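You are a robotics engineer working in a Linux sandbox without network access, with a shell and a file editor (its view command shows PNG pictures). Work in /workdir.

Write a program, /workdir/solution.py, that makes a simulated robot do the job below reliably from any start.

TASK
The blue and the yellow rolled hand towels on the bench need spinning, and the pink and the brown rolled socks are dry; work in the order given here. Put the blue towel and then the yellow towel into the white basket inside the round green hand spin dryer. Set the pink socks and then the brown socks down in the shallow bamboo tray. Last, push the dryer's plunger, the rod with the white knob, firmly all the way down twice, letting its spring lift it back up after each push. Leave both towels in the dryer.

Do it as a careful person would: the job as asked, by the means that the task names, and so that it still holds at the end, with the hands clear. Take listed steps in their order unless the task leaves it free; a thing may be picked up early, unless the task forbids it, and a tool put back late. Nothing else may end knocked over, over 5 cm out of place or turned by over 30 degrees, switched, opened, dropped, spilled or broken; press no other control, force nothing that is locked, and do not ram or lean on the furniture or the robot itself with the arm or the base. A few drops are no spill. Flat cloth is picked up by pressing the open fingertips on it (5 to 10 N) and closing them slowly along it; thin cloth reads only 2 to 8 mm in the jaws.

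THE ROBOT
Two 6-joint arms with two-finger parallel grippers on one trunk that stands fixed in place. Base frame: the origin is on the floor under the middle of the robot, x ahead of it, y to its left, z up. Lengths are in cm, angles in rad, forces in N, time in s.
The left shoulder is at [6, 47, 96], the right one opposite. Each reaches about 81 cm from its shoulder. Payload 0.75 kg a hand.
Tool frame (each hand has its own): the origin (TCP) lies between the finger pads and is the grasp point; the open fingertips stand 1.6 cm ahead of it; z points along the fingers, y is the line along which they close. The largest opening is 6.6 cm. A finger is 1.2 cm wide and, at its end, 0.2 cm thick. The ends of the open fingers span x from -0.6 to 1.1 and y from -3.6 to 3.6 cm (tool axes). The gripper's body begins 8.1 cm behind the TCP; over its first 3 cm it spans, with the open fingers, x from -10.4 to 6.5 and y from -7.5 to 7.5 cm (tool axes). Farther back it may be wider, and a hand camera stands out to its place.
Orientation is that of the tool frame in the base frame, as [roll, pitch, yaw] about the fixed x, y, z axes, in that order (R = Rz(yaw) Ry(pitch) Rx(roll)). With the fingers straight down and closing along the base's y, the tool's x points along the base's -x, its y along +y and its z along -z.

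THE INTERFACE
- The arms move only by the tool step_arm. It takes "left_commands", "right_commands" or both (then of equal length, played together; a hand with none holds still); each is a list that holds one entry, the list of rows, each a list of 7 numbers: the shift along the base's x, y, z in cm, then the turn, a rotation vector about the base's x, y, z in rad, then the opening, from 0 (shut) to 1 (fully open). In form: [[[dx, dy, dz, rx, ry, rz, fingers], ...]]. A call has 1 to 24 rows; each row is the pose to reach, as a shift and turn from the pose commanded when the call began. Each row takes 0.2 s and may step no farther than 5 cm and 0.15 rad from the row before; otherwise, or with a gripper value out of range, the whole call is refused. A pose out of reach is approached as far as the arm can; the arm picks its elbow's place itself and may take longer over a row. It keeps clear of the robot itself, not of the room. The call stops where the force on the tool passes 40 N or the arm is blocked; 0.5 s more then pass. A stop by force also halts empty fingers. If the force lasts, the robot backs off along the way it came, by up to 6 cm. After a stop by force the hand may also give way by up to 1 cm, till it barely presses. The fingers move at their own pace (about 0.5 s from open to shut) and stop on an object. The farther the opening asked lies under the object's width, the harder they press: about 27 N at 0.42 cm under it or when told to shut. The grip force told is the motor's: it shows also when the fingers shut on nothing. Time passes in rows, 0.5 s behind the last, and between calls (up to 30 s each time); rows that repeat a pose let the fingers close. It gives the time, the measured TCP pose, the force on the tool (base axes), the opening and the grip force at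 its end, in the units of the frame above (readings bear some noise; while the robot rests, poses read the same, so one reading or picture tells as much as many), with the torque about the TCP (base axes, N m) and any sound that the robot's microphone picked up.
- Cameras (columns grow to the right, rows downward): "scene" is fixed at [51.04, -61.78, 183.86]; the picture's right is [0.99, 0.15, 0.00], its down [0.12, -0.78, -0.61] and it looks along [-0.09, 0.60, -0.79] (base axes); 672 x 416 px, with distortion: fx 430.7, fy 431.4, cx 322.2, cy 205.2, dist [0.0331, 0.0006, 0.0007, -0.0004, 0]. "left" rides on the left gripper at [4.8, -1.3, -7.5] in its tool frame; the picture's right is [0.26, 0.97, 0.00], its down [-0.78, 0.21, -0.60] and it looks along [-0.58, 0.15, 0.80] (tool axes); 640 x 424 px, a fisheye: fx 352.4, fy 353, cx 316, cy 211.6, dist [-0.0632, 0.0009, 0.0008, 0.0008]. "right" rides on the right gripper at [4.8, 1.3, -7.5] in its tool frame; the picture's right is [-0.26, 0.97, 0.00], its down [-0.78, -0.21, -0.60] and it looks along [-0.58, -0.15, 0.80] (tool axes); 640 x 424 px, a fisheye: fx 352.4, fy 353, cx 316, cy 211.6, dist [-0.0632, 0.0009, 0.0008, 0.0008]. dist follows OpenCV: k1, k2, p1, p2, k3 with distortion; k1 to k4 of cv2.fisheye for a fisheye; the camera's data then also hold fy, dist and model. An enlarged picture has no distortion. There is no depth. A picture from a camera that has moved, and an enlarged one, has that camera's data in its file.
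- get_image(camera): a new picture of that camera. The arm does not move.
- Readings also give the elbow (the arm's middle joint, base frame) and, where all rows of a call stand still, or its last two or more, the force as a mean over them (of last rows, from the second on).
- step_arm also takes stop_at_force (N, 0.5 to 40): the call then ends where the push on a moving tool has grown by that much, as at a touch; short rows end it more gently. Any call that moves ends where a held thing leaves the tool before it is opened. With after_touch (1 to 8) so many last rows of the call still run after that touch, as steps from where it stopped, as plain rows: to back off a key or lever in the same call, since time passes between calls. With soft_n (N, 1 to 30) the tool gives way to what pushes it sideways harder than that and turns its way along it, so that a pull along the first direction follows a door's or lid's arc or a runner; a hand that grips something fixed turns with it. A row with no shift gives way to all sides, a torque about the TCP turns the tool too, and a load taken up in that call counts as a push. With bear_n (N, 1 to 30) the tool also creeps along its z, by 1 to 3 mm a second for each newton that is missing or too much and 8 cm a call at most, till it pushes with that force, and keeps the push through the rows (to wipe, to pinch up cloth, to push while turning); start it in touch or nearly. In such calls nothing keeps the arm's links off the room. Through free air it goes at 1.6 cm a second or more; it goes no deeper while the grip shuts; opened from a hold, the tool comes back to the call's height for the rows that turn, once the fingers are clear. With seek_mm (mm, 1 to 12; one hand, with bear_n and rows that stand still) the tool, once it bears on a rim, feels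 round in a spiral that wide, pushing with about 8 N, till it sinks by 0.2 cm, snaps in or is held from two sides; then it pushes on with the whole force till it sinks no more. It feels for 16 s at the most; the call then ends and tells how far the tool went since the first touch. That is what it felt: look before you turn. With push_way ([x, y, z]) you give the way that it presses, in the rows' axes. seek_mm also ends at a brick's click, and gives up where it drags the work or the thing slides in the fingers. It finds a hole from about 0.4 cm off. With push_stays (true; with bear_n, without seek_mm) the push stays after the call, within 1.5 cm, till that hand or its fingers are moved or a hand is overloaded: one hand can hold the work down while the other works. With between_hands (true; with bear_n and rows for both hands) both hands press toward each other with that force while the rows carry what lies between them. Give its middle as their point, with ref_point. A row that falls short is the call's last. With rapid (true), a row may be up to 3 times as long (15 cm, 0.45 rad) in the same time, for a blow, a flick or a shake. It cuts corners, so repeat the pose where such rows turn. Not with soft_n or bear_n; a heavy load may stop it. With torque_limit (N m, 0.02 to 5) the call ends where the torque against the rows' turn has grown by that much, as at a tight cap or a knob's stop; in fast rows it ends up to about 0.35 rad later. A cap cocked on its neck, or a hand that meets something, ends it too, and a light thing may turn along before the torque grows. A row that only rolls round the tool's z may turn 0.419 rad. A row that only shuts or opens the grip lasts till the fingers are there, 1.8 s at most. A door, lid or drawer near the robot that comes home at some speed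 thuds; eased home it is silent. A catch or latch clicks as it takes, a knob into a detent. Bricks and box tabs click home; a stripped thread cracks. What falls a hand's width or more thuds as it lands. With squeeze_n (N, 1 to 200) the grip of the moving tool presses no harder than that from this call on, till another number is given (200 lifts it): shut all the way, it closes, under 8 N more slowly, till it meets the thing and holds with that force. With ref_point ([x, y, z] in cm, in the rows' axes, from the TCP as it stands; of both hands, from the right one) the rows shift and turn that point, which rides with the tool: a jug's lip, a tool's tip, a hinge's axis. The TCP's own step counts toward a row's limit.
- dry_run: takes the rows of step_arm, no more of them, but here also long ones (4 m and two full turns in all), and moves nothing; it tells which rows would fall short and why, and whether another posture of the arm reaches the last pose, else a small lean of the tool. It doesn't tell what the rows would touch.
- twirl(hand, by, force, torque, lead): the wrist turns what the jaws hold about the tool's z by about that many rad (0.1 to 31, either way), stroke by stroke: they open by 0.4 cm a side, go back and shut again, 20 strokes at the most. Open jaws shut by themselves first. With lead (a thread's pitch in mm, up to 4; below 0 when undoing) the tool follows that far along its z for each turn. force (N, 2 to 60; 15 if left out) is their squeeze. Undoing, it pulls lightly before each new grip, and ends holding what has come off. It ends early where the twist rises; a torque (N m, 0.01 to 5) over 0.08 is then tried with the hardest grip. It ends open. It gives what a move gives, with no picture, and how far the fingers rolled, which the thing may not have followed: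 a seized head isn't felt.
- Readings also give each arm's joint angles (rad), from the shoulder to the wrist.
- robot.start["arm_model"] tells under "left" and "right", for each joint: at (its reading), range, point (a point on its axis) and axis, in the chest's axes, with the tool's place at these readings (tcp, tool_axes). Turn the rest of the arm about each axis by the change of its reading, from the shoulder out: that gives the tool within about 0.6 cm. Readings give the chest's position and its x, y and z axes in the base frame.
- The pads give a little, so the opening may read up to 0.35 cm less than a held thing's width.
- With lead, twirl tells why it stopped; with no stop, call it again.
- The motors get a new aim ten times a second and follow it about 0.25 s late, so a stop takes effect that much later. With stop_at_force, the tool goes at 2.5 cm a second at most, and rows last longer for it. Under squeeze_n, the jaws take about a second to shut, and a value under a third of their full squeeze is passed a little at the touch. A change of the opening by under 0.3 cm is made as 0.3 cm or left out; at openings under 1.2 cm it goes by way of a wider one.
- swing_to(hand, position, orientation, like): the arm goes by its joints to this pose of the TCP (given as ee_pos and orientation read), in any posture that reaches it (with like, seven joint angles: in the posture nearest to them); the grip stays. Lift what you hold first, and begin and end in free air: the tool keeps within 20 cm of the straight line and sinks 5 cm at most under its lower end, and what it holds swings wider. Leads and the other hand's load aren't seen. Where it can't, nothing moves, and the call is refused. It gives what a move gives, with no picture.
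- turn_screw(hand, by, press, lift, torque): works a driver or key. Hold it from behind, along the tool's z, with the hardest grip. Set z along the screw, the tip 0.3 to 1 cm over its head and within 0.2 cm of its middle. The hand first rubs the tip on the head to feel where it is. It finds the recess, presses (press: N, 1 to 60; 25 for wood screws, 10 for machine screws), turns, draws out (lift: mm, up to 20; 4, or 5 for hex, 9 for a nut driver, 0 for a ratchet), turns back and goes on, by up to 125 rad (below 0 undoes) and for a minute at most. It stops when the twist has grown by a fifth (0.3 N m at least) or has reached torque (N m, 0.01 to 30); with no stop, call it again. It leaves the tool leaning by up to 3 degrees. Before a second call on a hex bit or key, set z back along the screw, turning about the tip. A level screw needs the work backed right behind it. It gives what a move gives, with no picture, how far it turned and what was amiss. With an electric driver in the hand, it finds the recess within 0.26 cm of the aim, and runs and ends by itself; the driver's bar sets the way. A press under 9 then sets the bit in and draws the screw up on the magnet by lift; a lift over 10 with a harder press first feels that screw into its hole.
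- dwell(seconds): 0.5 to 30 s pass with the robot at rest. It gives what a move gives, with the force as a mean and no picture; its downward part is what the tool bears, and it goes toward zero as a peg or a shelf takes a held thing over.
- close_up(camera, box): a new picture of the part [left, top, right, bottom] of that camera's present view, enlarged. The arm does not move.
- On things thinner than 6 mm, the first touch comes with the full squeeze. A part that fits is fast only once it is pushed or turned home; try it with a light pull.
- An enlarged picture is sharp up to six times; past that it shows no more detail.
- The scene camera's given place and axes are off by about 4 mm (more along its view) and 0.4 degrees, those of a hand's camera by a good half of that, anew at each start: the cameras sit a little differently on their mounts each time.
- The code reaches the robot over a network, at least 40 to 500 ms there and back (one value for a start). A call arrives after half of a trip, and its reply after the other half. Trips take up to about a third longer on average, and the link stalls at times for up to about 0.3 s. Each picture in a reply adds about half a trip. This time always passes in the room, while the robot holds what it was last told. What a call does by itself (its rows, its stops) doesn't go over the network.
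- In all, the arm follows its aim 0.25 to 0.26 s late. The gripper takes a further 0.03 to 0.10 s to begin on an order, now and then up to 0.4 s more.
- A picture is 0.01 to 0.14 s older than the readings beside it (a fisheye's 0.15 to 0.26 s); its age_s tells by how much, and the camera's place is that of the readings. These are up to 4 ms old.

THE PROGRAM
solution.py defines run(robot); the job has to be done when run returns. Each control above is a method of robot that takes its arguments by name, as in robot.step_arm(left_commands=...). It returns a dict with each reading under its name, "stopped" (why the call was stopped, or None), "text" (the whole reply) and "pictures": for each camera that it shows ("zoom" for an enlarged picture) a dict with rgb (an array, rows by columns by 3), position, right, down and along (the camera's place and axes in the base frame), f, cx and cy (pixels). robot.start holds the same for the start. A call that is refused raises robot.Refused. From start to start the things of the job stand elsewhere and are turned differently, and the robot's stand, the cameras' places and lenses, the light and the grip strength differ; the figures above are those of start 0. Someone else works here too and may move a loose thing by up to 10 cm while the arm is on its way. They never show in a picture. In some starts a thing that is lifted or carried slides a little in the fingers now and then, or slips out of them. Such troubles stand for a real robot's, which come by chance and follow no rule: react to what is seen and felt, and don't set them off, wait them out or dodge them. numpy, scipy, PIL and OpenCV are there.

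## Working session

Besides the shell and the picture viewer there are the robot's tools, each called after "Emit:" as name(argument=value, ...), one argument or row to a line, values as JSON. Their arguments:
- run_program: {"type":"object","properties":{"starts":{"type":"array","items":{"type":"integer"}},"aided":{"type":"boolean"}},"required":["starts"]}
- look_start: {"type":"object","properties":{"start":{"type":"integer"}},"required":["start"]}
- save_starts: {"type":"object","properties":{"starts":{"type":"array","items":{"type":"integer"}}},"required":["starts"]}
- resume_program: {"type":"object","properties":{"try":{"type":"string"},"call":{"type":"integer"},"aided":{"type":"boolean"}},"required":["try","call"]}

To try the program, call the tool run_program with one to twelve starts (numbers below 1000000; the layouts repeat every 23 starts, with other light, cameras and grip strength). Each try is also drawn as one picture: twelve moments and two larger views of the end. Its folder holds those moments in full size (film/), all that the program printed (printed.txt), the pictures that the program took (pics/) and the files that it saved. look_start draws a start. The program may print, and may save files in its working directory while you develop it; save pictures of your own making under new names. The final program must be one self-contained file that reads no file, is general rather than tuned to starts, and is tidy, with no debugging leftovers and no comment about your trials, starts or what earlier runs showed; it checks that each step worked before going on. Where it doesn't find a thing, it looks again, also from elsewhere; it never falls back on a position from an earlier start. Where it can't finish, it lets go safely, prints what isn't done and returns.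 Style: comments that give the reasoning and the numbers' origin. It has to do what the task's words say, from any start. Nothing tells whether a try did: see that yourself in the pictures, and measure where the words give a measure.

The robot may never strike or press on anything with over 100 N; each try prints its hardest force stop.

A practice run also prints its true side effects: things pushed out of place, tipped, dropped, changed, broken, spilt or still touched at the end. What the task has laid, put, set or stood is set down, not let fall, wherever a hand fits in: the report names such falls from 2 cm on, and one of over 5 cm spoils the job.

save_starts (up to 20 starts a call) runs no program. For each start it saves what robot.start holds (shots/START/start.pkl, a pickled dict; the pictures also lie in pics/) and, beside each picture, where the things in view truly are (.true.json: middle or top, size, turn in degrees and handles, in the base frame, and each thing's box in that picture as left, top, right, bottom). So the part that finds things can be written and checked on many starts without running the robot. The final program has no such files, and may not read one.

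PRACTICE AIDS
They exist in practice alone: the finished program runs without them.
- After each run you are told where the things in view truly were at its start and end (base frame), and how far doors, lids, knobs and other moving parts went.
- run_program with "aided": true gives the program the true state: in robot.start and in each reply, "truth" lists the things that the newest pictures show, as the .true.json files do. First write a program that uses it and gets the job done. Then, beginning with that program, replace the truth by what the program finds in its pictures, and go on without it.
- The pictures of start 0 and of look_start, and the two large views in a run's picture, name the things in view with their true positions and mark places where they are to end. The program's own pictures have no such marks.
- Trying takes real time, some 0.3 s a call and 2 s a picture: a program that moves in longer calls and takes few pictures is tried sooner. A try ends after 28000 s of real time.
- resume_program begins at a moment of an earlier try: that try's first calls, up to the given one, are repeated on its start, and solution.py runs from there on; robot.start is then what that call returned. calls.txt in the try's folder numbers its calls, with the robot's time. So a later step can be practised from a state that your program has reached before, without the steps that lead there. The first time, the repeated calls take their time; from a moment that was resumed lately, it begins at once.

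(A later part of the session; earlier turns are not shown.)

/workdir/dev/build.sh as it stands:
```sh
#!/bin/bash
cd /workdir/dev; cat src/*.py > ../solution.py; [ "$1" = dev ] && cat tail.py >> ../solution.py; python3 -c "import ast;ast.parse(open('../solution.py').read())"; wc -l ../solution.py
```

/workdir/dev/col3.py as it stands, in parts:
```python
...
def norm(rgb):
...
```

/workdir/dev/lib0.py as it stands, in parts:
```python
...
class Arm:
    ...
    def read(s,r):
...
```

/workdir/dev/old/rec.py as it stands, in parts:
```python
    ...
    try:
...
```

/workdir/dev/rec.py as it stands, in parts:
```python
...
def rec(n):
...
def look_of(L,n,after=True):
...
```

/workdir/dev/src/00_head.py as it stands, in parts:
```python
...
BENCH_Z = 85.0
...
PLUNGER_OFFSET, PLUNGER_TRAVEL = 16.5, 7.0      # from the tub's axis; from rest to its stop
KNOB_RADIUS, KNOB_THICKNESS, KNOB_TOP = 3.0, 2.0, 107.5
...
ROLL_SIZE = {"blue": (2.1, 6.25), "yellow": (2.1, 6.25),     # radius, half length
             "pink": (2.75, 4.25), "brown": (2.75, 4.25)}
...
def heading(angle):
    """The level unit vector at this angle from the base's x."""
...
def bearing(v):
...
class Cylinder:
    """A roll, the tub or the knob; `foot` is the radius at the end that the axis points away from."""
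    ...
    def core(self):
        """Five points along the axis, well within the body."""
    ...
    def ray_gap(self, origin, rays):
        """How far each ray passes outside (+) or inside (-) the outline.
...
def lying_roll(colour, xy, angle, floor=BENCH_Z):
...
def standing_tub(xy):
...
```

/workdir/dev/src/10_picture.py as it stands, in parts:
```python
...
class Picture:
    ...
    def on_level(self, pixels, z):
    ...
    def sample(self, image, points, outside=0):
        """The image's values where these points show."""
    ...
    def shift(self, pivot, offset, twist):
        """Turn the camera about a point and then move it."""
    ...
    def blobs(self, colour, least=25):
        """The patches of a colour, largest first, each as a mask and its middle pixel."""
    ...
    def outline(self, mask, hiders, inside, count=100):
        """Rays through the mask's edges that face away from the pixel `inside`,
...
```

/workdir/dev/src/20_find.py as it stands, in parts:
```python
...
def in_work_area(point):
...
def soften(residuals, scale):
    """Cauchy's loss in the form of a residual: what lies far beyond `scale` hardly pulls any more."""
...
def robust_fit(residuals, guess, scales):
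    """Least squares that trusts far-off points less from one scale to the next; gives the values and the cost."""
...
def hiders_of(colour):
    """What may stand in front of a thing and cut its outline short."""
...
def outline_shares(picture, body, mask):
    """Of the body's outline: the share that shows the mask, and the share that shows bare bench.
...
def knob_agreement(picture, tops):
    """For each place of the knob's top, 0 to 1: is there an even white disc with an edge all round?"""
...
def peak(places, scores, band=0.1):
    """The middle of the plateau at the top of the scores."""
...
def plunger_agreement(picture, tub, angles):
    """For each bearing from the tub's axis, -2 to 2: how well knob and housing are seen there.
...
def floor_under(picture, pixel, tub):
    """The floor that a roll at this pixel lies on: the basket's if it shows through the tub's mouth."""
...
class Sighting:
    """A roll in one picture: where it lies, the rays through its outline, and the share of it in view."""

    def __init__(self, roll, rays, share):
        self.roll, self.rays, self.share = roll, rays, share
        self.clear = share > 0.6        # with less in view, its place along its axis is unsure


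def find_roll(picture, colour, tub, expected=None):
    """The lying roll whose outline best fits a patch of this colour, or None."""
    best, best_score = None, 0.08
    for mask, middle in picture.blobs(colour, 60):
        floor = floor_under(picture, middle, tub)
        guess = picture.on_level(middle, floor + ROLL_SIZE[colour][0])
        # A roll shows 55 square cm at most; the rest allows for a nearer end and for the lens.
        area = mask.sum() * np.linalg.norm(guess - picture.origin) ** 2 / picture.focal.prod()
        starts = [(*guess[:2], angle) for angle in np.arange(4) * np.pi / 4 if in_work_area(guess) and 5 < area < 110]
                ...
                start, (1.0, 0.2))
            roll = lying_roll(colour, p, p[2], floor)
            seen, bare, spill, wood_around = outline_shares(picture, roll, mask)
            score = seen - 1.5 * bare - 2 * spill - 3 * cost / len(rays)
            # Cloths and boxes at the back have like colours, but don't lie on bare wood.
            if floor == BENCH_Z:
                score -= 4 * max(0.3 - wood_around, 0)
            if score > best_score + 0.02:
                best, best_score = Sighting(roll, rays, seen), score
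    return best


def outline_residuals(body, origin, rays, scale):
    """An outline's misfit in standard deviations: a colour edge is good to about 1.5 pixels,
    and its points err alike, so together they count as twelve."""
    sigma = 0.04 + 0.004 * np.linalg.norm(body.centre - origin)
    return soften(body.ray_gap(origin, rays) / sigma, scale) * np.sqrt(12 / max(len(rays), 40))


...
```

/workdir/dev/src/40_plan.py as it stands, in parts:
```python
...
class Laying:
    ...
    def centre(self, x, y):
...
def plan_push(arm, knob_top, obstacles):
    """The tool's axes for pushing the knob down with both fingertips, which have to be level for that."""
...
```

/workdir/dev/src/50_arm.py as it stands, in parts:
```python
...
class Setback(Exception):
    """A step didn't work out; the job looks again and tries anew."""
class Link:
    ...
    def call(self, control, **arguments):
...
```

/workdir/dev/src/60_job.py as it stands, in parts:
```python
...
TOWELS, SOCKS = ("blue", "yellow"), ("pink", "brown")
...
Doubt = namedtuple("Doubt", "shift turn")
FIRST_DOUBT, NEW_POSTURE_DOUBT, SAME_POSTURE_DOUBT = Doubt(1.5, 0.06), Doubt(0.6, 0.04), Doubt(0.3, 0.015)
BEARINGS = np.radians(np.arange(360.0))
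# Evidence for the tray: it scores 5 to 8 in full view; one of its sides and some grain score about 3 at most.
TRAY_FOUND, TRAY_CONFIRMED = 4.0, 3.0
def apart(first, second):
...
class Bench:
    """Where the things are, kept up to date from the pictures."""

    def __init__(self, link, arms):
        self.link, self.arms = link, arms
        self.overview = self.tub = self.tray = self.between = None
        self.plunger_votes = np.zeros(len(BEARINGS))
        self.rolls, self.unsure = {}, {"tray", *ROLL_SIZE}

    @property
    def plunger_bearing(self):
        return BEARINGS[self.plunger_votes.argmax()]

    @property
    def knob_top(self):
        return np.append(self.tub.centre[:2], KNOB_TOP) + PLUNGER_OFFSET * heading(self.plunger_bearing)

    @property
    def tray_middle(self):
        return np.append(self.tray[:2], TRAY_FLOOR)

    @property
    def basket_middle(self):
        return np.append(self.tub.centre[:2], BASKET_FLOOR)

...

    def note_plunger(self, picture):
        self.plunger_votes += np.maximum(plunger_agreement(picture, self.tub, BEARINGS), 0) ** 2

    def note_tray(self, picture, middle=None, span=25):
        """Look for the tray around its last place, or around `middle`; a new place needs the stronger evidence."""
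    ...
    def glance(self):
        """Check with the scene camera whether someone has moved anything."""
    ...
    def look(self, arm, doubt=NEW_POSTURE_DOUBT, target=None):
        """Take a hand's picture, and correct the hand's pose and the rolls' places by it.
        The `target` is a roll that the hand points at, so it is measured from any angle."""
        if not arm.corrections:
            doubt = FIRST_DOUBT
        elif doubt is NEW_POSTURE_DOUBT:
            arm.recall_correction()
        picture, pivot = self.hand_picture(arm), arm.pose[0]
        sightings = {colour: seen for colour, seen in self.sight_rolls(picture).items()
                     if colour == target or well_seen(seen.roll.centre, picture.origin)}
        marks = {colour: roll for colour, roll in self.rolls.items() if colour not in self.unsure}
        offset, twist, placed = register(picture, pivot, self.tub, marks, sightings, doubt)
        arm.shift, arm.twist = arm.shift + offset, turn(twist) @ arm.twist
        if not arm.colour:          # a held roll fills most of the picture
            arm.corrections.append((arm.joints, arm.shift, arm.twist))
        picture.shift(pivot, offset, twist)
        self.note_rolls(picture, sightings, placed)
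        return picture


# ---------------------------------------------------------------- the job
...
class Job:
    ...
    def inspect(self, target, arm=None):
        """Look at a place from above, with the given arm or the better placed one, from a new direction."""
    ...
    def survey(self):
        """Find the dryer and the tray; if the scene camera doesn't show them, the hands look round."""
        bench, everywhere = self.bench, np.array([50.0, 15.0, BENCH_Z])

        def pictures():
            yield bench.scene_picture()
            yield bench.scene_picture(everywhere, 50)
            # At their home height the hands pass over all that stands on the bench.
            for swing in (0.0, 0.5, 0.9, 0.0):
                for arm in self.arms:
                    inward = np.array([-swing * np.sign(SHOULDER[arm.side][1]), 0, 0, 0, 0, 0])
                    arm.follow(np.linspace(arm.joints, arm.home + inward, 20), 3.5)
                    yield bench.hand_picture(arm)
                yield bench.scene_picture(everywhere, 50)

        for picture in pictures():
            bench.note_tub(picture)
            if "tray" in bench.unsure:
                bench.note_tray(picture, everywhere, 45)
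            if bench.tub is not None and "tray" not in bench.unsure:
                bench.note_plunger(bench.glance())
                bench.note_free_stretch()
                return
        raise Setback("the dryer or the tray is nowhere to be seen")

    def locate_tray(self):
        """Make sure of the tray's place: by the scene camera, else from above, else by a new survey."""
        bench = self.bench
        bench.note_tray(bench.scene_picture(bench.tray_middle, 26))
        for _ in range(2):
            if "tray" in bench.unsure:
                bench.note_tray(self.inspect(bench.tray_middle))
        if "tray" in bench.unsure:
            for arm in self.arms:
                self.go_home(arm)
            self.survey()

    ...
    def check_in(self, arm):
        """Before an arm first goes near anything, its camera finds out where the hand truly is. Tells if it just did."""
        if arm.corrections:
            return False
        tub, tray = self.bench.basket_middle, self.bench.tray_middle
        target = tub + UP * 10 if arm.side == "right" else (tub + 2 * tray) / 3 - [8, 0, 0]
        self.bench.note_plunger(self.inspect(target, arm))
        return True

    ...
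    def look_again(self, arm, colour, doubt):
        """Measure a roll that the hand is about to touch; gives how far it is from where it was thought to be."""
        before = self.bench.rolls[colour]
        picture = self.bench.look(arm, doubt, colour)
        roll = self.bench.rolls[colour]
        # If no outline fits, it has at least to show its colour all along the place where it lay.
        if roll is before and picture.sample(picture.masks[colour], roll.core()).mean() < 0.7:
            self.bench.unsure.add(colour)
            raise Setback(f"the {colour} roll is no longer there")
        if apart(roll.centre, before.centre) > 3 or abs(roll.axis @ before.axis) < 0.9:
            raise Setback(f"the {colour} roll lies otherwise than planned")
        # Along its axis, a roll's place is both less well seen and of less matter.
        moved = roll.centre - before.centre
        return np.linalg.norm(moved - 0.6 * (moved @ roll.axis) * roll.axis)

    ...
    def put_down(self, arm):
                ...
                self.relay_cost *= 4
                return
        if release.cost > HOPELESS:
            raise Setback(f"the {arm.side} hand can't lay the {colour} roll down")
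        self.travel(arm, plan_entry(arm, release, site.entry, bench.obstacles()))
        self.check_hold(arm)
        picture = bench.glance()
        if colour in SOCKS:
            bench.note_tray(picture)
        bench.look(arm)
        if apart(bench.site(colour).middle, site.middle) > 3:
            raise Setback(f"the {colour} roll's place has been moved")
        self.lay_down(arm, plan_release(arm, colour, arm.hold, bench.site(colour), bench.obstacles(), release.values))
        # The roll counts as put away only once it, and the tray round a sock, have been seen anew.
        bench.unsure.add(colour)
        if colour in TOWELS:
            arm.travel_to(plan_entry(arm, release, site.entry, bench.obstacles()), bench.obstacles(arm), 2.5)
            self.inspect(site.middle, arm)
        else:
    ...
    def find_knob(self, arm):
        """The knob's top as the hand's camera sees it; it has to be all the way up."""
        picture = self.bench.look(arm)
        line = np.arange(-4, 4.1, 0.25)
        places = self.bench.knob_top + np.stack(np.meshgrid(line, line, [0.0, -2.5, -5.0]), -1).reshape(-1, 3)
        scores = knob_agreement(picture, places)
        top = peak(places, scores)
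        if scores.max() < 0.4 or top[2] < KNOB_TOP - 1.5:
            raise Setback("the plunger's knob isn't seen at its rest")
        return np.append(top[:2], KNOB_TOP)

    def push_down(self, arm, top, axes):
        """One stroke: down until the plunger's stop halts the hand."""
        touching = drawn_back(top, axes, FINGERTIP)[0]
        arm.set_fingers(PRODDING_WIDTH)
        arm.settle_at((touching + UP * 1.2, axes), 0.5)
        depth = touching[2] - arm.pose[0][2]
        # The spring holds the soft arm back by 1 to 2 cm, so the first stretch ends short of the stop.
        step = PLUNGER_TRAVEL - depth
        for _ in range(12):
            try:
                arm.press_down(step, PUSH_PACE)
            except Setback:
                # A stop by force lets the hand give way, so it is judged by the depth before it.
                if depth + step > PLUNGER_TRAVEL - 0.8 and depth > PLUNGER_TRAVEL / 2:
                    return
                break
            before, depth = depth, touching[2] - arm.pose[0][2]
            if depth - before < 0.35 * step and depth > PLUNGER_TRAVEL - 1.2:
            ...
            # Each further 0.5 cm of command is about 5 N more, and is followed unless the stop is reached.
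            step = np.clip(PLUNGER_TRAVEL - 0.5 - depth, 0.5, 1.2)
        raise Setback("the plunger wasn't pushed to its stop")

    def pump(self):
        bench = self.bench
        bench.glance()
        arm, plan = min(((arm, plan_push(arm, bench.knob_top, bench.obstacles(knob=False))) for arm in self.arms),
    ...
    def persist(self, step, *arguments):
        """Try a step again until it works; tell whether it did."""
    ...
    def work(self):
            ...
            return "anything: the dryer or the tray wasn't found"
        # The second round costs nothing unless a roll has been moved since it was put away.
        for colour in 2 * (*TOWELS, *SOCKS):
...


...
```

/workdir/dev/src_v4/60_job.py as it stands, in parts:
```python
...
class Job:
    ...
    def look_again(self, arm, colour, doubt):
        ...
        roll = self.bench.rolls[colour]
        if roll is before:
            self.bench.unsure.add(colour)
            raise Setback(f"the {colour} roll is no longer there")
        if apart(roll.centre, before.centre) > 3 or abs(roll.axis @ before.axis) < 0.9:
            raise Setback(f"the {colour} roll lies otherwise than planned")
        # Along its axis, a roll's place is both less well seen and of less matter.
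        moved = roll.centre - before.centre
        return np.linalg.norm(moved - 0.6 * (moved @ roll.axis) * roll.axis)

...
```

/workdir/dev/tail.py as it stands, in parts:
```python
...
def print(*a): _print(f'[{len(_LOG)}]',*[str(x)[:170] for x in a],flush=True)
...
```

```bash
cd /workdir/dev; python3 - <<'E'
def sub(f,a,b):
    s=open(f).read(); assert s.count(a)==1,(f,a,s.count(a)); open(f,'w').write(s.replace(a,b))
f='src/60_job.py'
sub(f,'''FIRST_DOUBT, NEW_POSTURE_DOUBT, SAME_POSTURE_DOUBT = Doubt(1.5, 0.06), Doubt(0.6, 0.04), Doubt(0.3, 0.015)
''','''FIRST_DOUBT, NEW_POSTURE_DOUBT, SAME_POSTURE_DOUBT = Doubt(1.5, 0.06), Doubt(0.6, 0.04), Doubt(0.3, 0.015)
HOLDING_DOUBT = Doubt(0.5, 0.02)        # a held roll leaves too little of the picture for a large correction
''')
sub(f,'''    @property
    def knob_top(self):''','''    @property
    def plunger_found(self):
        """Whether the best bearing leads all others by as much as one plain view of the housing gives."""
        elsewhere = np.cos(BEARINGS - self.plunger_bearing) < np.cos(0.45)
        return self.plunger_votes.max() > self.plunger_votes[elsewhere].max() + 1

    @property
    def knob_top(self):''')
sub(f,'''np.maximum(plunger_agreement(picture, self.tub, BEARINGS), 0) ** 2''','''plunger_agreement(picture, self.tub, BEARINGS)''')
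sub(f,'''        elif doubt is NEW_POSTURE_DOUBT:''','''        elif doubt != SAME_POSTURE_DOUBT:''')
sub(f,'''        if not arm.colour:          # a held roll fills most of the picture
            arm.corrections.append((arm.joints, arm.shift, arm.twist))
        picture.shift(pivot, offset, twist)
''','''        picture.shift(pivot, offset, twist)
        if not arm.colour:
            arm.corrections.append((arm.joints, arm.shift, arm.twist))
            self.note_plunger(picture)
''')
sub(f,'''                bench.glance()
                bench.look(arm)
''','''                bench.glance()
                bench.look(arm, HOLDING_DOUBT)
''')
sub(f,'''            bench.note_tray(picture)
        bench.look(arm)
''','''            bench.note_tray(picture)
        bench.look(arm, HOLDING_DOUBT)
''')
sub(f,'''        self.bench.note_plunger(self.inspect(target, arm))
''','''        self.inspect(target, arm)
''')
sub(f,'''    def locate_tray(self):''','''    def locate_plunger(self):
        """The tub may hide the plunger from the scene camera; then a hand looks at its likeliest place."""
        for _ in range(4):
            if not self.bench.plunger_found:
                self.inspect(self.bench.knob_top)

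    def locate_tray(self):''')
sub(f,'''            raise Setback("the plunger's knob isn't seen at its rest")''','''            self.bench.plunger_votes[:] = 0
            raise Setback("the plunger's knob isn't seen at its rest")''')
sub(f,'''        bench = self.bench
        bench.glance()
        arm, plan = min(((arm, plan_push(''','''        bench = self.bench
        bench.note_plunger(bench.glance())
        self.locate_plunger()
        arm, plan = min(((arm, plan_push(''')
sub(f,'''        # The second round costs nothing''','''        self.persist(self.locate_plunger)
        # The second round costs nothing''')
E
grep -n "plunger_votes" src/*.py
```

```text
src/60_job.py:31:        self.plunger_votes = np.zeros(len(BEARINGS))
src/60_job.py:36:        return BEARINGS[self.plunger_votes.argmax()]
src/60_job.py:42:        return self.plunger_votes.max() > self.plunger_votes[elsewhere].max() + 1
src/60_job.py:108:            self.tub, self.plunger_votes = tub, 0.3 * self.plunger_votes
src/60_job.py:112:        self.plunger_votes += plunger_agreement(picture, self.tub, BEARINGS)
src/60_job.py:462:            self.bench.plunger_votes[:] = 0
```

```bash
cd /workdir/dev; cat > t36.py <<'E'
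from rec import *
import os
ds=[d for d in sorted(glob.glob('/workdir/runs/0*')) if int(d.split('/')[-1][:3])>=int(sys.argv[1]) and os.path.exists(d+'/rec2.pkl')]
for d in ds:
    name=d.split('/')[-1]; run=f"{int(name[:3])}_{name.split('start')[1]}"; T0,L,N=rec(run); o=run
    for e in L:
        if 'find_knob' in e['stack'] and 'pic' in e:
            p,s=look_of(L,e['n']); kt=np.append(s['tub'][:2],KNOB_TOP)+PLUNGER_OFFSET*heading(s['plunger'])
            line=np.arange(-4,4.1,0.25); places=kt+np.stack(np.meshgrid(line,line,[0.0,-2.5,-5.0]),-1).reshape(-1,3); sc=knob_agreement(p,places); top=peak(places,sc)
            o+=f"  [{e['n']}] {sc.max():.2f} ({' '.join(f'{sc[places[:,2]==z].max():.2f}' for z in (105,102.5))}) d{apart(top,kt):.1f}"
    print(o[:170])
E
python3 t36.py 13
```

```text
13_0  [153] 0.98 (0.85 0.60) d0.6  [163] 0.98 (0.89 0.62) d0.3  [173] 0.98 (0.85 0.59) d0.2
13_10  [120] 0.99 (0.80 0.60) d0.7  [132] 0.99 (0.82 0.58) d0.7  [144] 0.99 (0.81 0.59) d0.9
13_11  [106] 0.99 (0.69 0.56) d0.4  [116] 0.98 (0.69 0.56) d0.4  [127] 0.98 (0.68 0.55) d0.4
13_13  [122] 0.99 (0.78 0.55) d0.5  [132] 0.99 (0.87 0.55) d0.5  [142] 0.99 (0.90 0.55) d0.5
13_16  [112] 0.99 (0.72 0.56) d0.4  [123] 0.99 (0.76 0.57) d0.3  [134] 0.99 (0.75 0.57) d0.4
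13_17  [147] 0.99 (0.74 0.57) d0.3  [157] 0.99 (0.74 0.56) d0.3  [167] 0.98 (0.72 0.59) d0.5
14_21  [105] 0.99 (0.76 0.62) d0.7  [115] 0.98 (0.69 0.52) d0.6  [125] 0.99 (0.65 0.52) d0.6
14_22  [116] 0.99 (0.74 0.57) d0.3  [126] 0.99 (0.75 0.58) d0.4  [136] 0.99 (0.74 0.57) d0.4
14_24  [114] 0.99 (0.79 0.59) d0.4  [125] 0.99 (0.81 0.59) d0.2  [137] 0.99 (0.82 0.60) d0.2
14_25  [105] 0.99 (0.81 0.57) d0.4  [115] 0.99 (0.89 0.57) d0.4  [125] 0.99 (0.88 0.57) d0.4
14_26  [121] 0.99 (0.92 0.59) d0.3  [133] 0.99 (0.95 0.62) d0.3  [146] 0.99 (0.95 0.61) d0.3
14_29  [104] 0.99 (0.82 0.55) d0.5  [114] 0.99 (0.84 0.56) d0.4  [124] 0.98 (0.82 0.55) d0.5
14_30  [125] 0.98 (0.85 0.59) d0.3  [137] 0.99 (0.86 0.59) d0.3  [148] 0.99 (0.90 0.60) d0.3
14_32  [97] 0.98 (0.90 0.58) d0.4  [107] 0.99 (0.94 0.57) d0.3  [117] 0.99 (0.98 0.56) d0.6
14_35  [135] 0.99 (0.86 0.61) d0.4  [146] 0.99 (0.81 0.60) d0.4  [157] 0.99 (0.79 0.60) d0.4
15_35  [116] 0.98 (0.81 0.60) d0.4  [127] 0.99 (0.89 0.62) d0.4  [138] 0.98 (0.80 0.60) d0.4
15_50  [108] 1.00 (0.90 0.56) d0.5  [118] 1.00 (0.84 0.58) d0.6  [128] 1.00 (0.87 0.55) d0.6
15_51  [107] 0.99 (0.98 0.60) d0.5  [118] 0.99 (0.93 0.61) d0.5  [130] 0.99 (0.88 0.61) d0.5
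15_53  [106] 0.99 (0.87 0.57) d0.2  [117] 0.99 (0.87 0.58) d0.2  [128] 0.99 (0.87 0.57) d0.1
15_54  [111] 0.99 (0.92 0.58) d0.4  [121] 0.99 (0.89 0.58) d0.4  [131] 1.00 (0.93 0.57) d0.4
15_60  [87] 0.98 (0.79 0.58) d0.2  [100] 0.98 (0.83 0.60) d0.1  [112] 0.98 (0.82 0.61) d0.6
15_61  [97] 0.99 (0.98 0.63) d0.5  [108] 0.98 (0.98 0.64) d0.6  [119] 0.99 (0.98 0.64) d0.6
15_64  [107] 0.99 (0.79 0.54) d0.6  [119] 0.99 (0.78 0.55) d0.7  [131] 0.99 (0.81 0.54) d0.6
15_65  [111] 0.99 (0.90 0.56) d0.7  [122] 0.99 (0.87 0.55) d0.8  [133] 0.99 (0.93 0.56) d0.7
15_66
16_70  [113] 0.99 (0.89 0.56) d0.3  [125] 1.00 (0.87 0.55) d0.4  [138] 1.00 (0.85 0.55) d0.4
16_71  [112] 0.97 (0.89 0.62) d0.5  [123] 0.97 (0.92 0.62) d0.6  [134] 0.97 (0.93 0.61) d0.6
16_72  [126] 1.00 (0.86 0.55) d0.6  [138] 0.99 (0.74 0.55) d0.4  [151] 0.99 (0.75 0.58) d0.7
16_73  [107] 1.00 (0.94 0.61) d0.5  [118] 1.00 (0.92 0.61) d0.4  [129] 1.00 (0.94 0.61) d0.5
16_74  [106] 0.98 (0.98 0.60) d0.5  [117] 0.98 (0.91 0.60) d0.4  [128] 0.98 (0.97 0.58) d0.4
16_75  [107] 0.99 (0.77 0.59) d0.2  [117] 0.99 (0.76 0.58) d0.2  [127] 0.99 (0.76 0.58) d0.2
16_76  [113] 0.43 (0.40 0.43) d4.3  [119] 0.51 (0.51 0.47) d4.3  [125] 0.46 (0.42 0.46) d4.2  [131] 0.47 (0.43 0.47) d4.2  [137] 0.48 (0.45 0.48) d4.2  [143] 0.44 (0.41 0
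16_77  [107] 0.98 (0.87 0.58) d0.7  [118] 0.99 (0.82 0.58) d0.8  [129] 0.98 (0.90 0.58) d0.6
16_78  [89] 0.99 (0.91 0.57) d0.8  [99] 0.99 (0.87 0.59) d0.1  [109] 0.99 (0.86 0.58) d0.3
16_89  [119] 0.99 (0.97 0.57) d0.5  [131] 0.99 (0.99 0.58) d0.4  [143] 0.99 (0.99 0.60) d0.4
```

```bash
cd /workdir/dev; python3 - <<'E'
def sub(f,a,b):
    s=open(f).read(); assert s.count(a)==1,(f,a,s.count(a)); open(f,'w').write(s.replace(a,b))
f='src/60_job.py'
sub(f,'''            self.tub, self.plunger_votes = tub, 0.3 * self.plunger_votes
''','''            self.tub = tub
            self.doubt_plunger()
''')
sub(f,'''    def note_plunger(self, picture):''','''    def doubt_plunger(self):
        """Keep the plunger's bearing as a guess only, which the next good view overrules."""
        self.plunger_votes = 0.2 * np.maximum(self.plunger_votes - self.plunger_votes.max(), -1)

    def note_plunger(self, picture):''')
sub(f,'''        places = self.bench.knob_top + np.stack(np.meshgrid(line, line, [0.0, -2.5, -5.0]), -1).reshape(-1, 3)
        scores = knob_agreement(picture, places)
        top = peak(places, scores)
        if scores.max() < 0.4 or top[2] < KNOB_TOP - 1.5:
            self.bench.plunger_votes[:] = 0
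            raise Setback("the plunger's knob isn't seen at its rest")
        return np.append(top[:2], KNOB_TOP)
''','''        places = self.bench.knob_top + np.stack(np.meshgrid(line, line, 0), -1).reshape(-1, 3)
        scores = knob_agreement(picture, places)
        # From here the raised knob scores over 0.95; 5 cm lower it looks smaller and scores 0.6.
        if scores.max() < 0.7:
            self.bench.doubt_plunger()
            raise Setback("the plunger's knob isn't seen at its rest")
        return peak(places, scores)
''')
sub(f,'''            step = np.clip(PLUNGER_TRAVEL - 0.5 - depth, 0.5, 1.2)
''','''            step = np.clip(PLUNGER_TRAVEL - 0.5 - depth, 0.5, 1.2)
            # A strong spring and the joints' friction together read close to the 40 N that end a call.
            # The rest is then pushed in one go, since the arm follows for 0.25 s past such a stop.
            if arm.force > 30 and depth > PLUNGER_TRAVEL - 1.5:
                step = max(PLUNGER_TRAVEL + 1 - depth, 0.5)
''')
sub('src/50_arm.py','''    @property
    def pose(self):''','''    @property
    def force(self):
        return np.linalg.norm(self.link.readings[f"{self.side}_wrist_force"])

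    @property
    def pose(self):''')
E
./build.sh dev; python3 t29.py 16 | cut -c1-130
```

```text
1710 ../solution.py
16_70 12 bl r c1.2 sk,le,of,ri,pi -0.08 0.23 -0.02 0.50 -0.33 dz 0.2 shz 0.0 w 1.36 1.26 1.22 g13 fall -0.2
16_70 38 ye l c0.8 sk,le,of,ri,pi -0.03 0.01 0.34 0.29 -0.64 dz -0.1 shz 0.0 w 0.96 0.70 0.68 g13 fall 0.3
16_70 54 ye r c0.2 sk,le,of,ri,pi -0.01 0.02 0.24 0.21 -0.35 dz 0.0 shz 0.0 w 1.60 1.47 1.41 g12 fall 1.1
16_70 78 pi l c0.0 sk,le,of,ri,pi -0.00 0.00 0.01 0.20 -0.00 dz -0.2 shz 0.0 w 2.66 2.35 2.35 g12 fall 0.5
16_70 98 br l c0.0 sk,le,of,ri,pi 0.00 0.00 0.01 0.20 0.00 dz -0.2 shz 0.0 w 2.56 2.33 2.31 g13 fall 0.4
16_71 12 bl r c0.8 sk,le,of,ri,pi -0.04 0.20 0.03 0.49 -0.34 dz -0.3 shz 0.0 w 1.48 1.27 1.25 g12 fall 0.6
16_71 34 ye l c1.0 sk,le,of,ri,pi -0.00 0.02 0.51 0.20 -0.79 dz -0.0 shz 0.0 w 1.75 1.41 1.37 g12 fall 0.0
16_71 50 ye r c0.1 sk,le,of,ri,pi -0.00 0.08 0.16 0.23 -0.24 dz 0.5 shz 0.0 w 1.46 1.25 1.25 g13 fall 0.0
16_71 78 pi l c0.0 sk,le,of,ri,pi 0.00 0.00 -0.02 0.20 0.00 dz -0.2 shz 0.0 w 2.67 2.16 2.16 g12 fall 0.2
16_71 97 br l c0.0 sk,le,of,ri,pi -0.00 0.00 0.01 0.20 -0.01 dz -0.2 shz 0.0 w 2.62 2.23 2.23 g12 fall 0.3
16_72 11 bl l c0.0 sk,le,of,ri,pi 0.00 -0.00 0.01 0.20 0.00 dz -0.1 shz 0.0 w 1.62 1.30 1.30 g11 fall 0.4
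16_72 29 bl r c0.5 sk,le,of,ri,pi -0.01 0.11 0.32 0.21 -0.51 dz 0.1 shz 0.0 w 1.57 1.33 1.33 g13 fall 1.2
16_72 51 ye l c0.5 sk,le,of,ri,pi 0.00 -0.05 0.29 0.20 -0.53 dz 0.2 shz 0.0 w 1.64 1.44 1.44 g13 fall 0.2
16_72 69 ye r c1.0 sk,le,of,ri,pi -0.07 0.16 0.42 0.24 -0.46 dz -0.1 shz 0.0 w 1.55 1.33 1.33 g14 fall 0.2
16_72 90 pi l c0.0 sk,le,of,ri,pi -0.00 -0.00 0.01 0.20 -0.00 dz -0.4 shz 0.0 w 2.63 2.20 2.18 g12 fall 0.4
16_72 110 br l c0.0 sk,le,of,ri,pi 0.00 -0.00 -0.01 0.20 0.00 dz -0.2 shz 0.0 w 2.65 2.27 2.23 g12 fall 0.3
16_73 11 bl r c0.2 sk,le,of,ri,pi 0.01 -0.06 0.20 0.21 -0.37 dz 0.3 shz 0.0 w 1.52 1.29 1.33 g13 fall 0.3
16_73 33 ye l c0.5 sk,le,of,ri,pi -0.01 0.04 0.32 0.19 -0.57 dz 0.2 shz 0.0 w 1.67 1.37 1.33 g12 fall -0.1
16_73 49 ye r c0.1 sk,le,of,ri,pi -0.01 0.09 0.21 0.22 -0.23 dz -0.1 shz 0.0 w 1.48 1.25 1.25 g12 fall 1.2
16_73 71 pi l c0.0 sk,le,of,ri,pi -0.00 -0.00 -0.01 0.20 0.00 dz -0.1 shz 0.0 w 2.74 2.20 2.17 g11 fall 0.6
16_73 91 br l c0.0 sk,le,of,ri,pi 0.00 -0.00 -0.01 0.20 -0.01 dz -0.2 shz 0.0 w 2.74 2.24 2.17 g11 fall 0.5
16_74 11 bl r c0.0 sk,le,of,ri,pi -0.00 -0.00 0.01 0.20 -0.00 dz -0.1 shz 0.0 w 1.55 1.33 1.34 g12 fall 0.5
16_74 31 ye r c6.1 sk,le,of,ri,pi 0.10 0.66 -2.76 0.60 0.86 dz -0.5 shz 0.0 w 1.46 1.86 1.25 g13 fall 0.3
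16_74 46 ye r c0.0 sk,le,of,ri,pi 0.00 0.00 -0.01 0.20 0.00 dz -0.3 shz 0.0 w 1.47 1.30 1.28 g13 fall 0.9
16_74 70 pi l c0.0 sk,le,of,ri,pi 0.00 -0.06 0.02 0.21 -0.09 dz -0.3 shz 0.0 w 2.77 2.22 2.21 g12 fall 0.8
16_74 89 br l c0.0 sk,le,of,ri,pi 0.00 0.00 0.00 0.20 0.00 dz -0.2 shz 0.0 w 2.64 2.21 2.21 g12 fall 0.6
16_75 11 bl r c0.1 sk,le,of,ri,pi -0.00 0.05 0.04 0.20 -0.19 dz -0.3 shz 0.0 w 1.32 1.30 1.30 g16 fall 0.8
16_75 33 ye l c0.1 sk,le,of,ri,pi -0.00 0.01 0.10 0.19 -0.22 dz -0.2 shz 0.0 w 1.47 1.28 1.25 g12 fall 0.1
16_75 50 ye r c0.1 sk,le,of,ri,pi -0.00 -0.01 0.11 0.22 -0.20 dz -0.2 shz 0.0 w 1.45 1.25 1.23 g13 fall 1.0
16_75 71 pi l c0.0 sk,le,of,ri,pi 0.00 0.00 -0.01 0.20 0.00 dz -0.2 shz 0.0 w 2.62 2.22 2.18 g12 fall 0.6
16_75 91 br l c0.0 sk,le,of,ri,pi -0.00 0.01 -0.02 0.20 0.00 dz -0.2 shz 0.0 w 2.62 2.20 2.20 g12 fall 0.4
16_76 11 bl r c0.1 sk,le,of,ri,pi 0.00 0.02 0.05 0.21 -0.18 dz -0.4 shz 0.0 w 1.49 1.43 1.43 g13 fall 0.7
16_76 42 ye l c2.9 sk,le,of,ri,pi -0.15 -0.01 1.23 0.39 -0.99 dz -0.0 shz 0.0 w 1.58 1.36 1.36 g14 fall 0.0
16_76 58 ye r c0.0 sk,le,of,ri,pi -0.00 -0.03 0.07 0.21 -0.09 dz -0.5 shz 0.0 w 1.36 1.24 1.24 g13 fall 1.1
16_76 79 pi l c0.0 sk,le,of,ri,pi 0.00 0.00 0.01 0.20 0.00 dz -0.2 shz 0.0 w 2.57 2.33 2.33 g13 fall 0.5
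16_76 98 br l c0.0 sk,le,of,ri,pi 0.00 -0.00 -0.01 0.21 0.00 dz -0.3 shz 0.0 w 2.57 2.33 2.33 g13 fall 0.6
16_77 12 bl r c0.1 sk,le,of,ri,pi 0.00 -0.06 0.02 0.20 -0.18 dz -0.4 shz 0.0 w 1.51 1.26 1.29 g12 fall 0.6
16_77 34 ye l c0.1 sk,le,of,ri,pi 0.00 -0.05 0.17 0.20 -0.28 dz -0.0 shz 0.0 w 1.51 1.26 1.23 g12 fall 0.4
16_77 50 ye r c0.1 sk,le,of,ri,pi -0.00 -0.01 0.12 0.20 -0.22 dz -0.1 shz 0.0 w 1.46 1.29 1.29 g13 fall 0.6
16_77 71 pi l c0.0 sk,le,of,ri,pi -0.00 0.00 0.01 0.20 0.00 dz -0.2 shz 0.0 w 2.66 2.18 2.18 g12 fall 0.6
16_77 90 br l c0.0 sk,le,of,ri,pi 0.00 0.00 -0.00 0.20 0.00 dz -0.4 shz 0.0 w 2.66 2.27 2.24 g12 fall 0.7
16_78 11 bl r c0.0 sk,le,of,ri,pi -0.00 0.00 -0.02 0.20 -0.00 dz -0.2 shz 0.0 w 1.54 1.44 1.44 g13 fall 0.8
16_78 31 ye r c3.6 sk,le,of,ri,pi -0.11 0.39 1.38 0.73 -0.56 dz 0.7 shz 0.0 w 1.22 1.08 1.10 g14 fall 0.3
16_78 54 pi l c0.0 sk,le,of,ri,pi -0.00 0.00 -0.01 0.20 -0.00 dz -0.1 shz 0.0 w 2.59 2.28 2.28 g12 fall 0.4
16_78 74 br l c0.0 sk,le,of,ri,pi 0.00 0.00 0.00 0.20 -0.00 dz -0.1 shz 0.0 w 2.57 2.35 2.33 g12 fall 0.1
16_89 19 bl r c0.1 sk,le,of,ri,pi -0.01 0.07 0.21 0.22 -0.19 dz -0.3 shz 0.0 w 1.50 1.29 1.26 g13 fall 0.7
16_89 62 ye r c1.6 sk,le,of,ri,pi 0.04 0.35 -0.16 0.64 0.16 dz -0.4 shz 0.0 w 1.56 1.36 1.36 g12 fall 1.0
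16_89 85 pi l c0.0 sk,le,of,ri,pi -0.00 -0.04 -0.04 0.20 0.16 dz -0.4 shz 0.0 w 2.69 2.21 2.18 g12 fall 0.5
16_89 104 br l c0.0 sk,le,of,ri,pi 0.00 0.00 -0.02 0.20 -0.00 dz -0.3 shz 0.0 w 2.58 2.18 2.11 g12 fall 0.7
```

```bash
cd /workdir/dev; python3 r.py 16_70 29 42 | cut -c1-200; python3 tr.py 16_70 31 42 | cut -c1-150; python3 v.py 16_70 2 640 32 34 34m 42 2>&1 | tail -3
```

```text
29 64s travel/travel_to/travel lx9 at 52.3 9.8 95.1 w6.6 F -1 1 4
30 64s look_again/look/hand_picture l shift -0.6 1.8 0.0 twist -2.1 -0.1 2.6 ye(58.9 11.1) pi(48.0 21.5)
31 66s deliver/pick/move_to lx4 at 55.6 10.6 91.1 w6.6 F -18 19 0
32 66s look_again/look/hand_picture l shift -0.7 1.9 0.0 twist -1.9 -0.4 2.5 ye(58.9 9.7)
33 68s deliver/pick/move_to lx2 at 55.2 9.2 91.1 w6.6 F -17 18 1
34 68s look_again/look/hand_picture l shift -0.6 2.0 0.0 twist -1.8 -0.5 2.5 ye(57.8 9.4)
35 70s deliver/pick/move_to lx2 at 54.6 9.5 90.3 w6.6 F 17 -19 -4
36 71s pick/settle_at/move_to lx5 at 57.4 9.3 88.3 w6.6 F -19 20 1
37 72s pick/settle_at/move_to lx1 at 57.6 9.3 87.3 w6.6 F -20 20 1
38 75s deliver/pick/set_fingers lx1 at 57.7 9.3 87.3 w1.0 F -12 12 2
39 77s deliver/pick/move_to lx6 at 51.3 9.3 94.8 w0.7 F 18 -20 -2
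40 80s travel/travel_to/travel lx3 at 45.5 5.0 96.5 w0.7 F -13 22 -4
41 80s put_down/glance/scene_picture
42 80s put_down/look/hand_picture l shift -0.8 1.6 0.0 twist -1.5 -0.4 1.3
31 66.3 hand 49.4 -22.9 92.1 | hand 52.0 7.6 87.1 | sock 48.7 21.0 87.7 | tray 62.0 25.0 | sock 43.2 32.5 87.7 | lunger -0.0 | basket 2.9
38 74.8 hand 49.4 -22.9 92.1 | hand 51.9 7.6 87.2 | sock 48.7 21.0 87.7 | tray 62.0 25.0 | sock 43.2 32.5 87.7 | lunger -0.0 | basket 2.9
39 76.6 hand 49.4 -22.9 92.1 | hand 45.4 7.6 94.7 | sock 48.7 21.0 87.7 | tray 62.0 25.0 | sock 43.2 32.5 87.7 | lunger -0.0 | basket 2.9
40 79.5 hand 49.4 -22.9 92.1 | hand 40.0 1.7 96.1 | sock 48.7 21.0 87.7 | tray 62.0 25.0 | sock 43.2 32.5 87.7 | lunger -0.0 | basket 2.9
41 79.5 hand 49.4 -22.9 92.1 | hand 40.0 1.6 96.1 | sock 48.7 21.0 87.7 | tray 62.0 25.0 | sock 43.2 32.5 87.7 | lunger -0.0 | basket 2.9
```

```bash
cd /workdir/dev; python3 v.py 16_70 3 520 30 32 34 30m 32m 34m 2>&1 | tail -3; python3 t26.py 16_70 yellow 32 34;  python3 tr.py 16_70 40 50 | cut -c1-150
```

```text
32 expected [58.92 11.08 87.1 ] 2.013941766937444 cam [47.25  8.99 93.66]
  blob 20758 area 19 rays 82
      [58.7   9.66  0.1 ] [0.6  0.12 0.   0.89] 0.06
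      [51.29  8.88  0.11] [0.14 0.   0.   0.92] 0.0
      [51.29  8.88  0.11] [0.14 0.   0.   0.92] 0.0
      [56.69  9.57  1.79] [0.32 0.53 0.05 0.92] 0.13
      [51.29  8.88  3.25] [0.14 0.   0.   0.92] 0.0
34 expected [58.93  9.71 87.1 ] 5.056490351401316 cam [46.82  7.41 93.66]
  blob 24021 area 22 rays 93
      [56.97  9.16  0.08] [0.54 0.06 0.   0.9 ] 0.05
      [51.41  8.7   0.09] [0.17 0.   0.   0.89] 0.01
      [51.41  8.7   0.09] [0.17 0.   0.   0.89] 0.01
      [56.22  9.8   2.01] [0.34 0.56 0.15 0.92] 0.14
      [56.22  9.8   2.01] [0.34 0.55 0.15 0.92] 0.14
40 79.5 hand 49.4 -22.9 92.1 | hand 40.0 1.7 96.1 | sock 48.7 21.0 87.7 | tray 62.0 25.0 | sock 43.2 32.5 87.7 | lunger -0.0 | basket 2.9
41 79.5 hand 49.4 -22.9 92.1 | hand 40.0 1.6 96.1 | sock 48.7 21.0 87.7 | tray 62.0 25.0 | sock 43.2 32.5 87.7 | lunger -0.0 | basket 2.9
43 81.9 hand 49.4 -22.9 92.1 | hand 40.7 1.3 91.5 | sock 48.7 21.0 87.7 | tray 62.0 25.0 | sock 43.2 32.5 87.7 | lunger -0.0 | basket 2.9
44 83.3 hand 49.4 -22.9 92.1 | hand 40.4 1.7 87.5 | sock 48.7 21.0 87.7 | tray 62.0 25.0 | sock 43.2 32.5 87.7 | lunger -0.0 | basket 2.9
45 84.7 hand 49.4 -22.9 92.1 | hand 40.5 1.8 87.2 | sock 48.7 21.0 87.7 | tray 62.0 25.0 | sock 43.2 32.5 87.7 | lunger -0.0 | basket 2.9
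46 86.3 hand 49.4 -22.9 92.1 | hand 40.5 1.7 87.2 | sock 48.7 21.0 87.7 | tray 62.0 25.0 | sock 43.2 32.5 87.7 | lunger -0.0 | basket 2.9
```

View /workdir/dev/a.png

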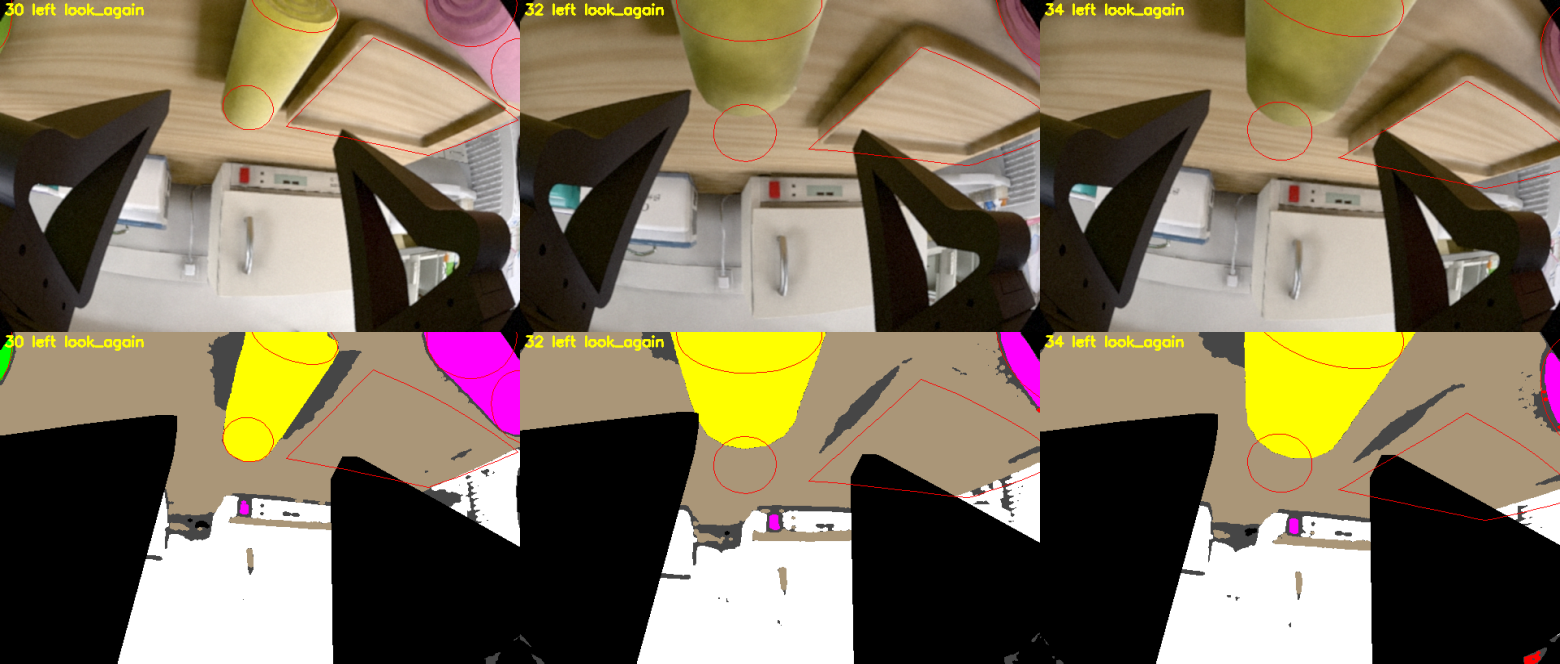

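```bash
cd /workdir/dev; cat t17.py; ls *.pkl; python3 - <<'E'
def sub(f,a,b):
    s=open(f).read(); assert s.count(a)==1,(f,a,s.count(a)); open(f,'w').write(s.replace(a,b))
s=open('src/20_find.py').read()
i=s.index('def find_roll('); j=s.index('def outline_residuals')
open('old_find_roll.py','w').write(s[i:j].replace('def find_roll(','def old_find_roll('))
new='''def fit_roll(picture, colour, mask, rays, floor, start):
    """The lying roll that best fits an outline, searched from `start` (x, y and bearing)."""
    def residuals(p, scale):
        # The faint pull toward the start only settles what hidden ends leave open.
        gaps = lying_roll(colour, p, p[2], floor).ray_gap(picture.origin, rays)
        return np.append(soften(gaps, scale), 0.03 * (p - start)[:2])

    p, cost = robust_fit(residuals, start, (1.0, 0.2))
    roll = lying_roll(colour, p, p[2], floor)
    seen, bare, spill, wood_around = outline_shares(picture, roll, mask)
    misfit = 1.5 * bare + 2 * spill + 3 * cost / len(rays)
    # Cloths and boxes at the back have like colours, but don't lie on bare wood.
    if floor == BENCH_Z:
        misfit += 4 * max(0.3 - wood_around, 0)
    return Sighting(roll, rays, seen, misfit)


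def find_roll(picture, colour, tub, expected=None):
    """The lying roll whose outline best fits a patch of this colour, or None."""
    best, best_score = None, 0.1
    for mask, middle in picture.blobs(colour, 60):
        floor = floor_under(picture, middle, tub)
        guess = picture.on_level(middle, floor + ROLL_SIZE[colour][0])
        # A roll shows 55 square cm at most; the rest allows for a nearer end and for the lens.
        area = mask.sum() * np.linalg.norm(guess - picture.origin) ** 2 / picture.focal.prod()
        starts = [(*guess[:2], angle) for angle in np.arange(4) * np.pi / 4 if in_work_area(guess) and 5 < area < 110]
        # Seen from close by and end on, it looks larger still, so the expected place is tried regardless.
        if expected is not None and (starts or expected.ray_gap(picture.origin, picture.rays([middle]))[0] < 0):
            starts.insert(0, (*expected.centre[:2], bearing(expected.axis)))
        rays = picture.outline(mask, hiders_of(colour), middle) if starts else []
        if len(rays) < 15:
            continue
        fits = [fit_roll(picture, colour, mask, rays, floor, start) for start in starts]
        # For one patch, what counts most is that nothing contradicts the fit; the first wins a close call.
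        seen = min(fits, key=lambda fit: fit.misfit - 0.2 * fit.share - 0.02 * (fit is fits[0]))
        if seen.share - seen.misfit > best_score:
            best, best_score = seen, seen.share - seen.misfit
    return best


'''
open('src/20_find.py','w').write(s[:i]+new+s[j:])
sub('src/20_find.py','''    """A roll in one picture: where it lies, the rays through its outline, and the share of it in view."""

    def __init__(self, roll, rays, share):
        self.roll, self.rays, self.share = roll, rays, share
''','''    """A roll in one picture: where it lies, the rays through its outline, the share of it in view,
    and how much in the picture speaks against it."""

    def __init__(self, roll, rays, share, misfit):
        self.roll, self.rays, self.share, self.misfit = roll, rays, share, misfit
''')
s=open('old_find_roll.py').read().replace('Sighting(roll, rays, seen)','Sighting(roll, rays, seen, seen-score)'); open('old_find_roll.py','w').write(s)
E
cat > t37.py <<'E'
# old vs new find_roll on recorded pictures, errors against truth (after removing the frame offset via the tub)
from rec import *
import os
exec(open('old_find_roll.py').read())
ds=[d for d in sorted(glob.glob('/workdir/runs/0*')) if int(d.split('/')[-1][:3])>=int(sys.argv[1]) and os.path.exists(d+'/rec2.pkl')]
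n=0;M=[]
for d in ds[int(sys.argv[2])::2]:
    name=d.split('/')[-1]; run=f"{int(name[:3])}_{name.split('start')[1]}"; T0,L,N=rec(run)
    for e in L:
        if 'pic' not in e or e['state']['tub'] is None or not ('look_again' in e['stack'] or 'inspect' in e['stack']): continue
        p,s=look_of(L,e['n'],False); tub=standing_tub(s['tub'])
        for c in ROLL_SIZE:
            if c not in s['rolls'] or any(a['colour']==c for a in s['arms']): continue
            ex=Cylinder(*s['rolls'][c],*ROLL_SIZE[c])
            if np.linalg.norm(ex.centre-p.origin)>35: continue
            a,b=old_find_roll(p,c,tub,ex),find_roll(p,c,tub,ex); n+=1
            tr=[np.array(t['centre']) for t in e['truth'] or [] if t['name']==('rolled hand towel' if c in TOWELS else 'rolled sock pair')]
            f=lambda x:'-' if x is None else f"sh{x.share:.2f} mf{x.misfit:.2f} err{min([apart(x.roll.centre,t) for t in tr]+[99]):.1f}"
            if (a is None)!=(b is None) or (a and apart(a.roll.centre,b.roll.centre)>0.7): print(run,e['n'],e['stack'][-3],c,f(a),'|',f(b),flush=True)
print(n)
E
(python3 t37.py 15 0 > o2.txt 2>&1 &); python3 t37.py 15 1 > o3.txt 2>&1; sleep 30; cat o2.txt o3.txt
```

```text
# regression of find_roll on recorded pictures: share and error against the true place (offset by the scene camera's error)
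from rec import *
out=[]
for run in sys.argv[2:]:
    T0,L,N=rec(run); last=None
    for e in L:
        if 'pic' not in e or e['n']<4 or e['control']=='step_arm' or e['state']['tub'] is None: continue
        p,s=look_of(L,e['n']); s0=e['state']; tub=standing_tub(s['tub'])
        tr=[t for t in (e['truth'] or []) if t['name'].startswith('rolled')]
        for c in ROLL_SIZE:
            if any(a['colour']==c for a in s0['arms']): continue
            ex=Cylinder(*s0['rolls'][c],*ROLL_SIZE[c]) if c in s0['rolls'] else None
            r=find_roll(p,c,tub,ex)
            cand=[np.array(t['centre']) for t in tr if ('towel' in t['name'])==(c in TOWELS)]
            err=min([np.linalg.norm((r.roll.centre-x)[:2]) for x in cand],default=-1) if r else None
            out.append((run,e['n'],c,e['args']['camera'],r and r.share,err))
pickle.dump(out,open(sys.argv[1],'wb'))
col3.pkl
o_new.pkl
o_newA.pkl
o_newB.pkl
o_old.pkl
o_oldA.pkl
o_oldB.pkl
o_pl0.pkl
o_pl1.pkl
o_tray.pkl
tds.pkl
15_35 9 look_again brown sh0.66 mf0.11 err4.5 | sh0.53 mf0.07 err1.4
15_54 94 look_again pink sh0.44 mf0.18 err24.3 | sh0.27 mf0.11 err19.9
16_70 7 look_again blue sh0.64 mf0.18 err1.0 | sh0.51 mf0.04 err2.5
16_70 32 look_again yellow sh0.60 mf0.24 err7.0 | sh0.14 mf0.00 err1.5
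16_70 34 look_again yellow sh0.54 mf0.15 err5.2 | sh0.17 mf0.01 err1.2
403
15_50 50 look_again pink sh0.43 mf0.04 err1.9 | sh0.36 mf0.00 err1.2
15_64 9 look_again pink sh0.78 mf0.17 err3.6 | sh0.60 mf0.09 err2.2
15_64 90 look_again pink sh0.32 mf0.20 err24.1 | sh0.13 mf0.00 err0.9
15_66 35 inspect blue sh0.60 mf0.12 err4.2 | sh0.52 mf0.12 err1.8
15_66 43 inspect pink sh0.72 mf0.05 err2.9 | sh0.66 mf0.02 err0.5
16_75 69 look_again brown sh0.36 mf0.04 err3.0 | sh0.25 mf0.00 err0.6
388
```

```bash
cd /workdir/dev; python3 - <<'E'
def sub(f,a,b):
    s=open(f).read(); assert s.count(a)==1,(f,a,s.count(a)); open(f,'w').write(s.replace(a,b))
sub('src/60_job.py','''        # If no outline fits, it has at least to show its colour all along the place where it lay.
        if roll is before and picture.sample(picture.masks[colour], roll.core()).mean() < 0.7:
            self.bench.unsure.add(colour)
            raise Setback(f"the {colour} roll is no longer there")
''','''        if roll is before:
            # If no outline fits, the place where it lay has at least to show its colour and no bare bench.
            seen, bare, _, _ = outline_shares(picture, roll, picture.masks[colour])
            if seen < 0.3 or bare > 0.05:
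                self.bench.unsure.add(colour)
                raise Setback(f"the {colour} roll is no longer there")
''')
E
./build.sh dev
```

```text
1722 ../solution.py
```

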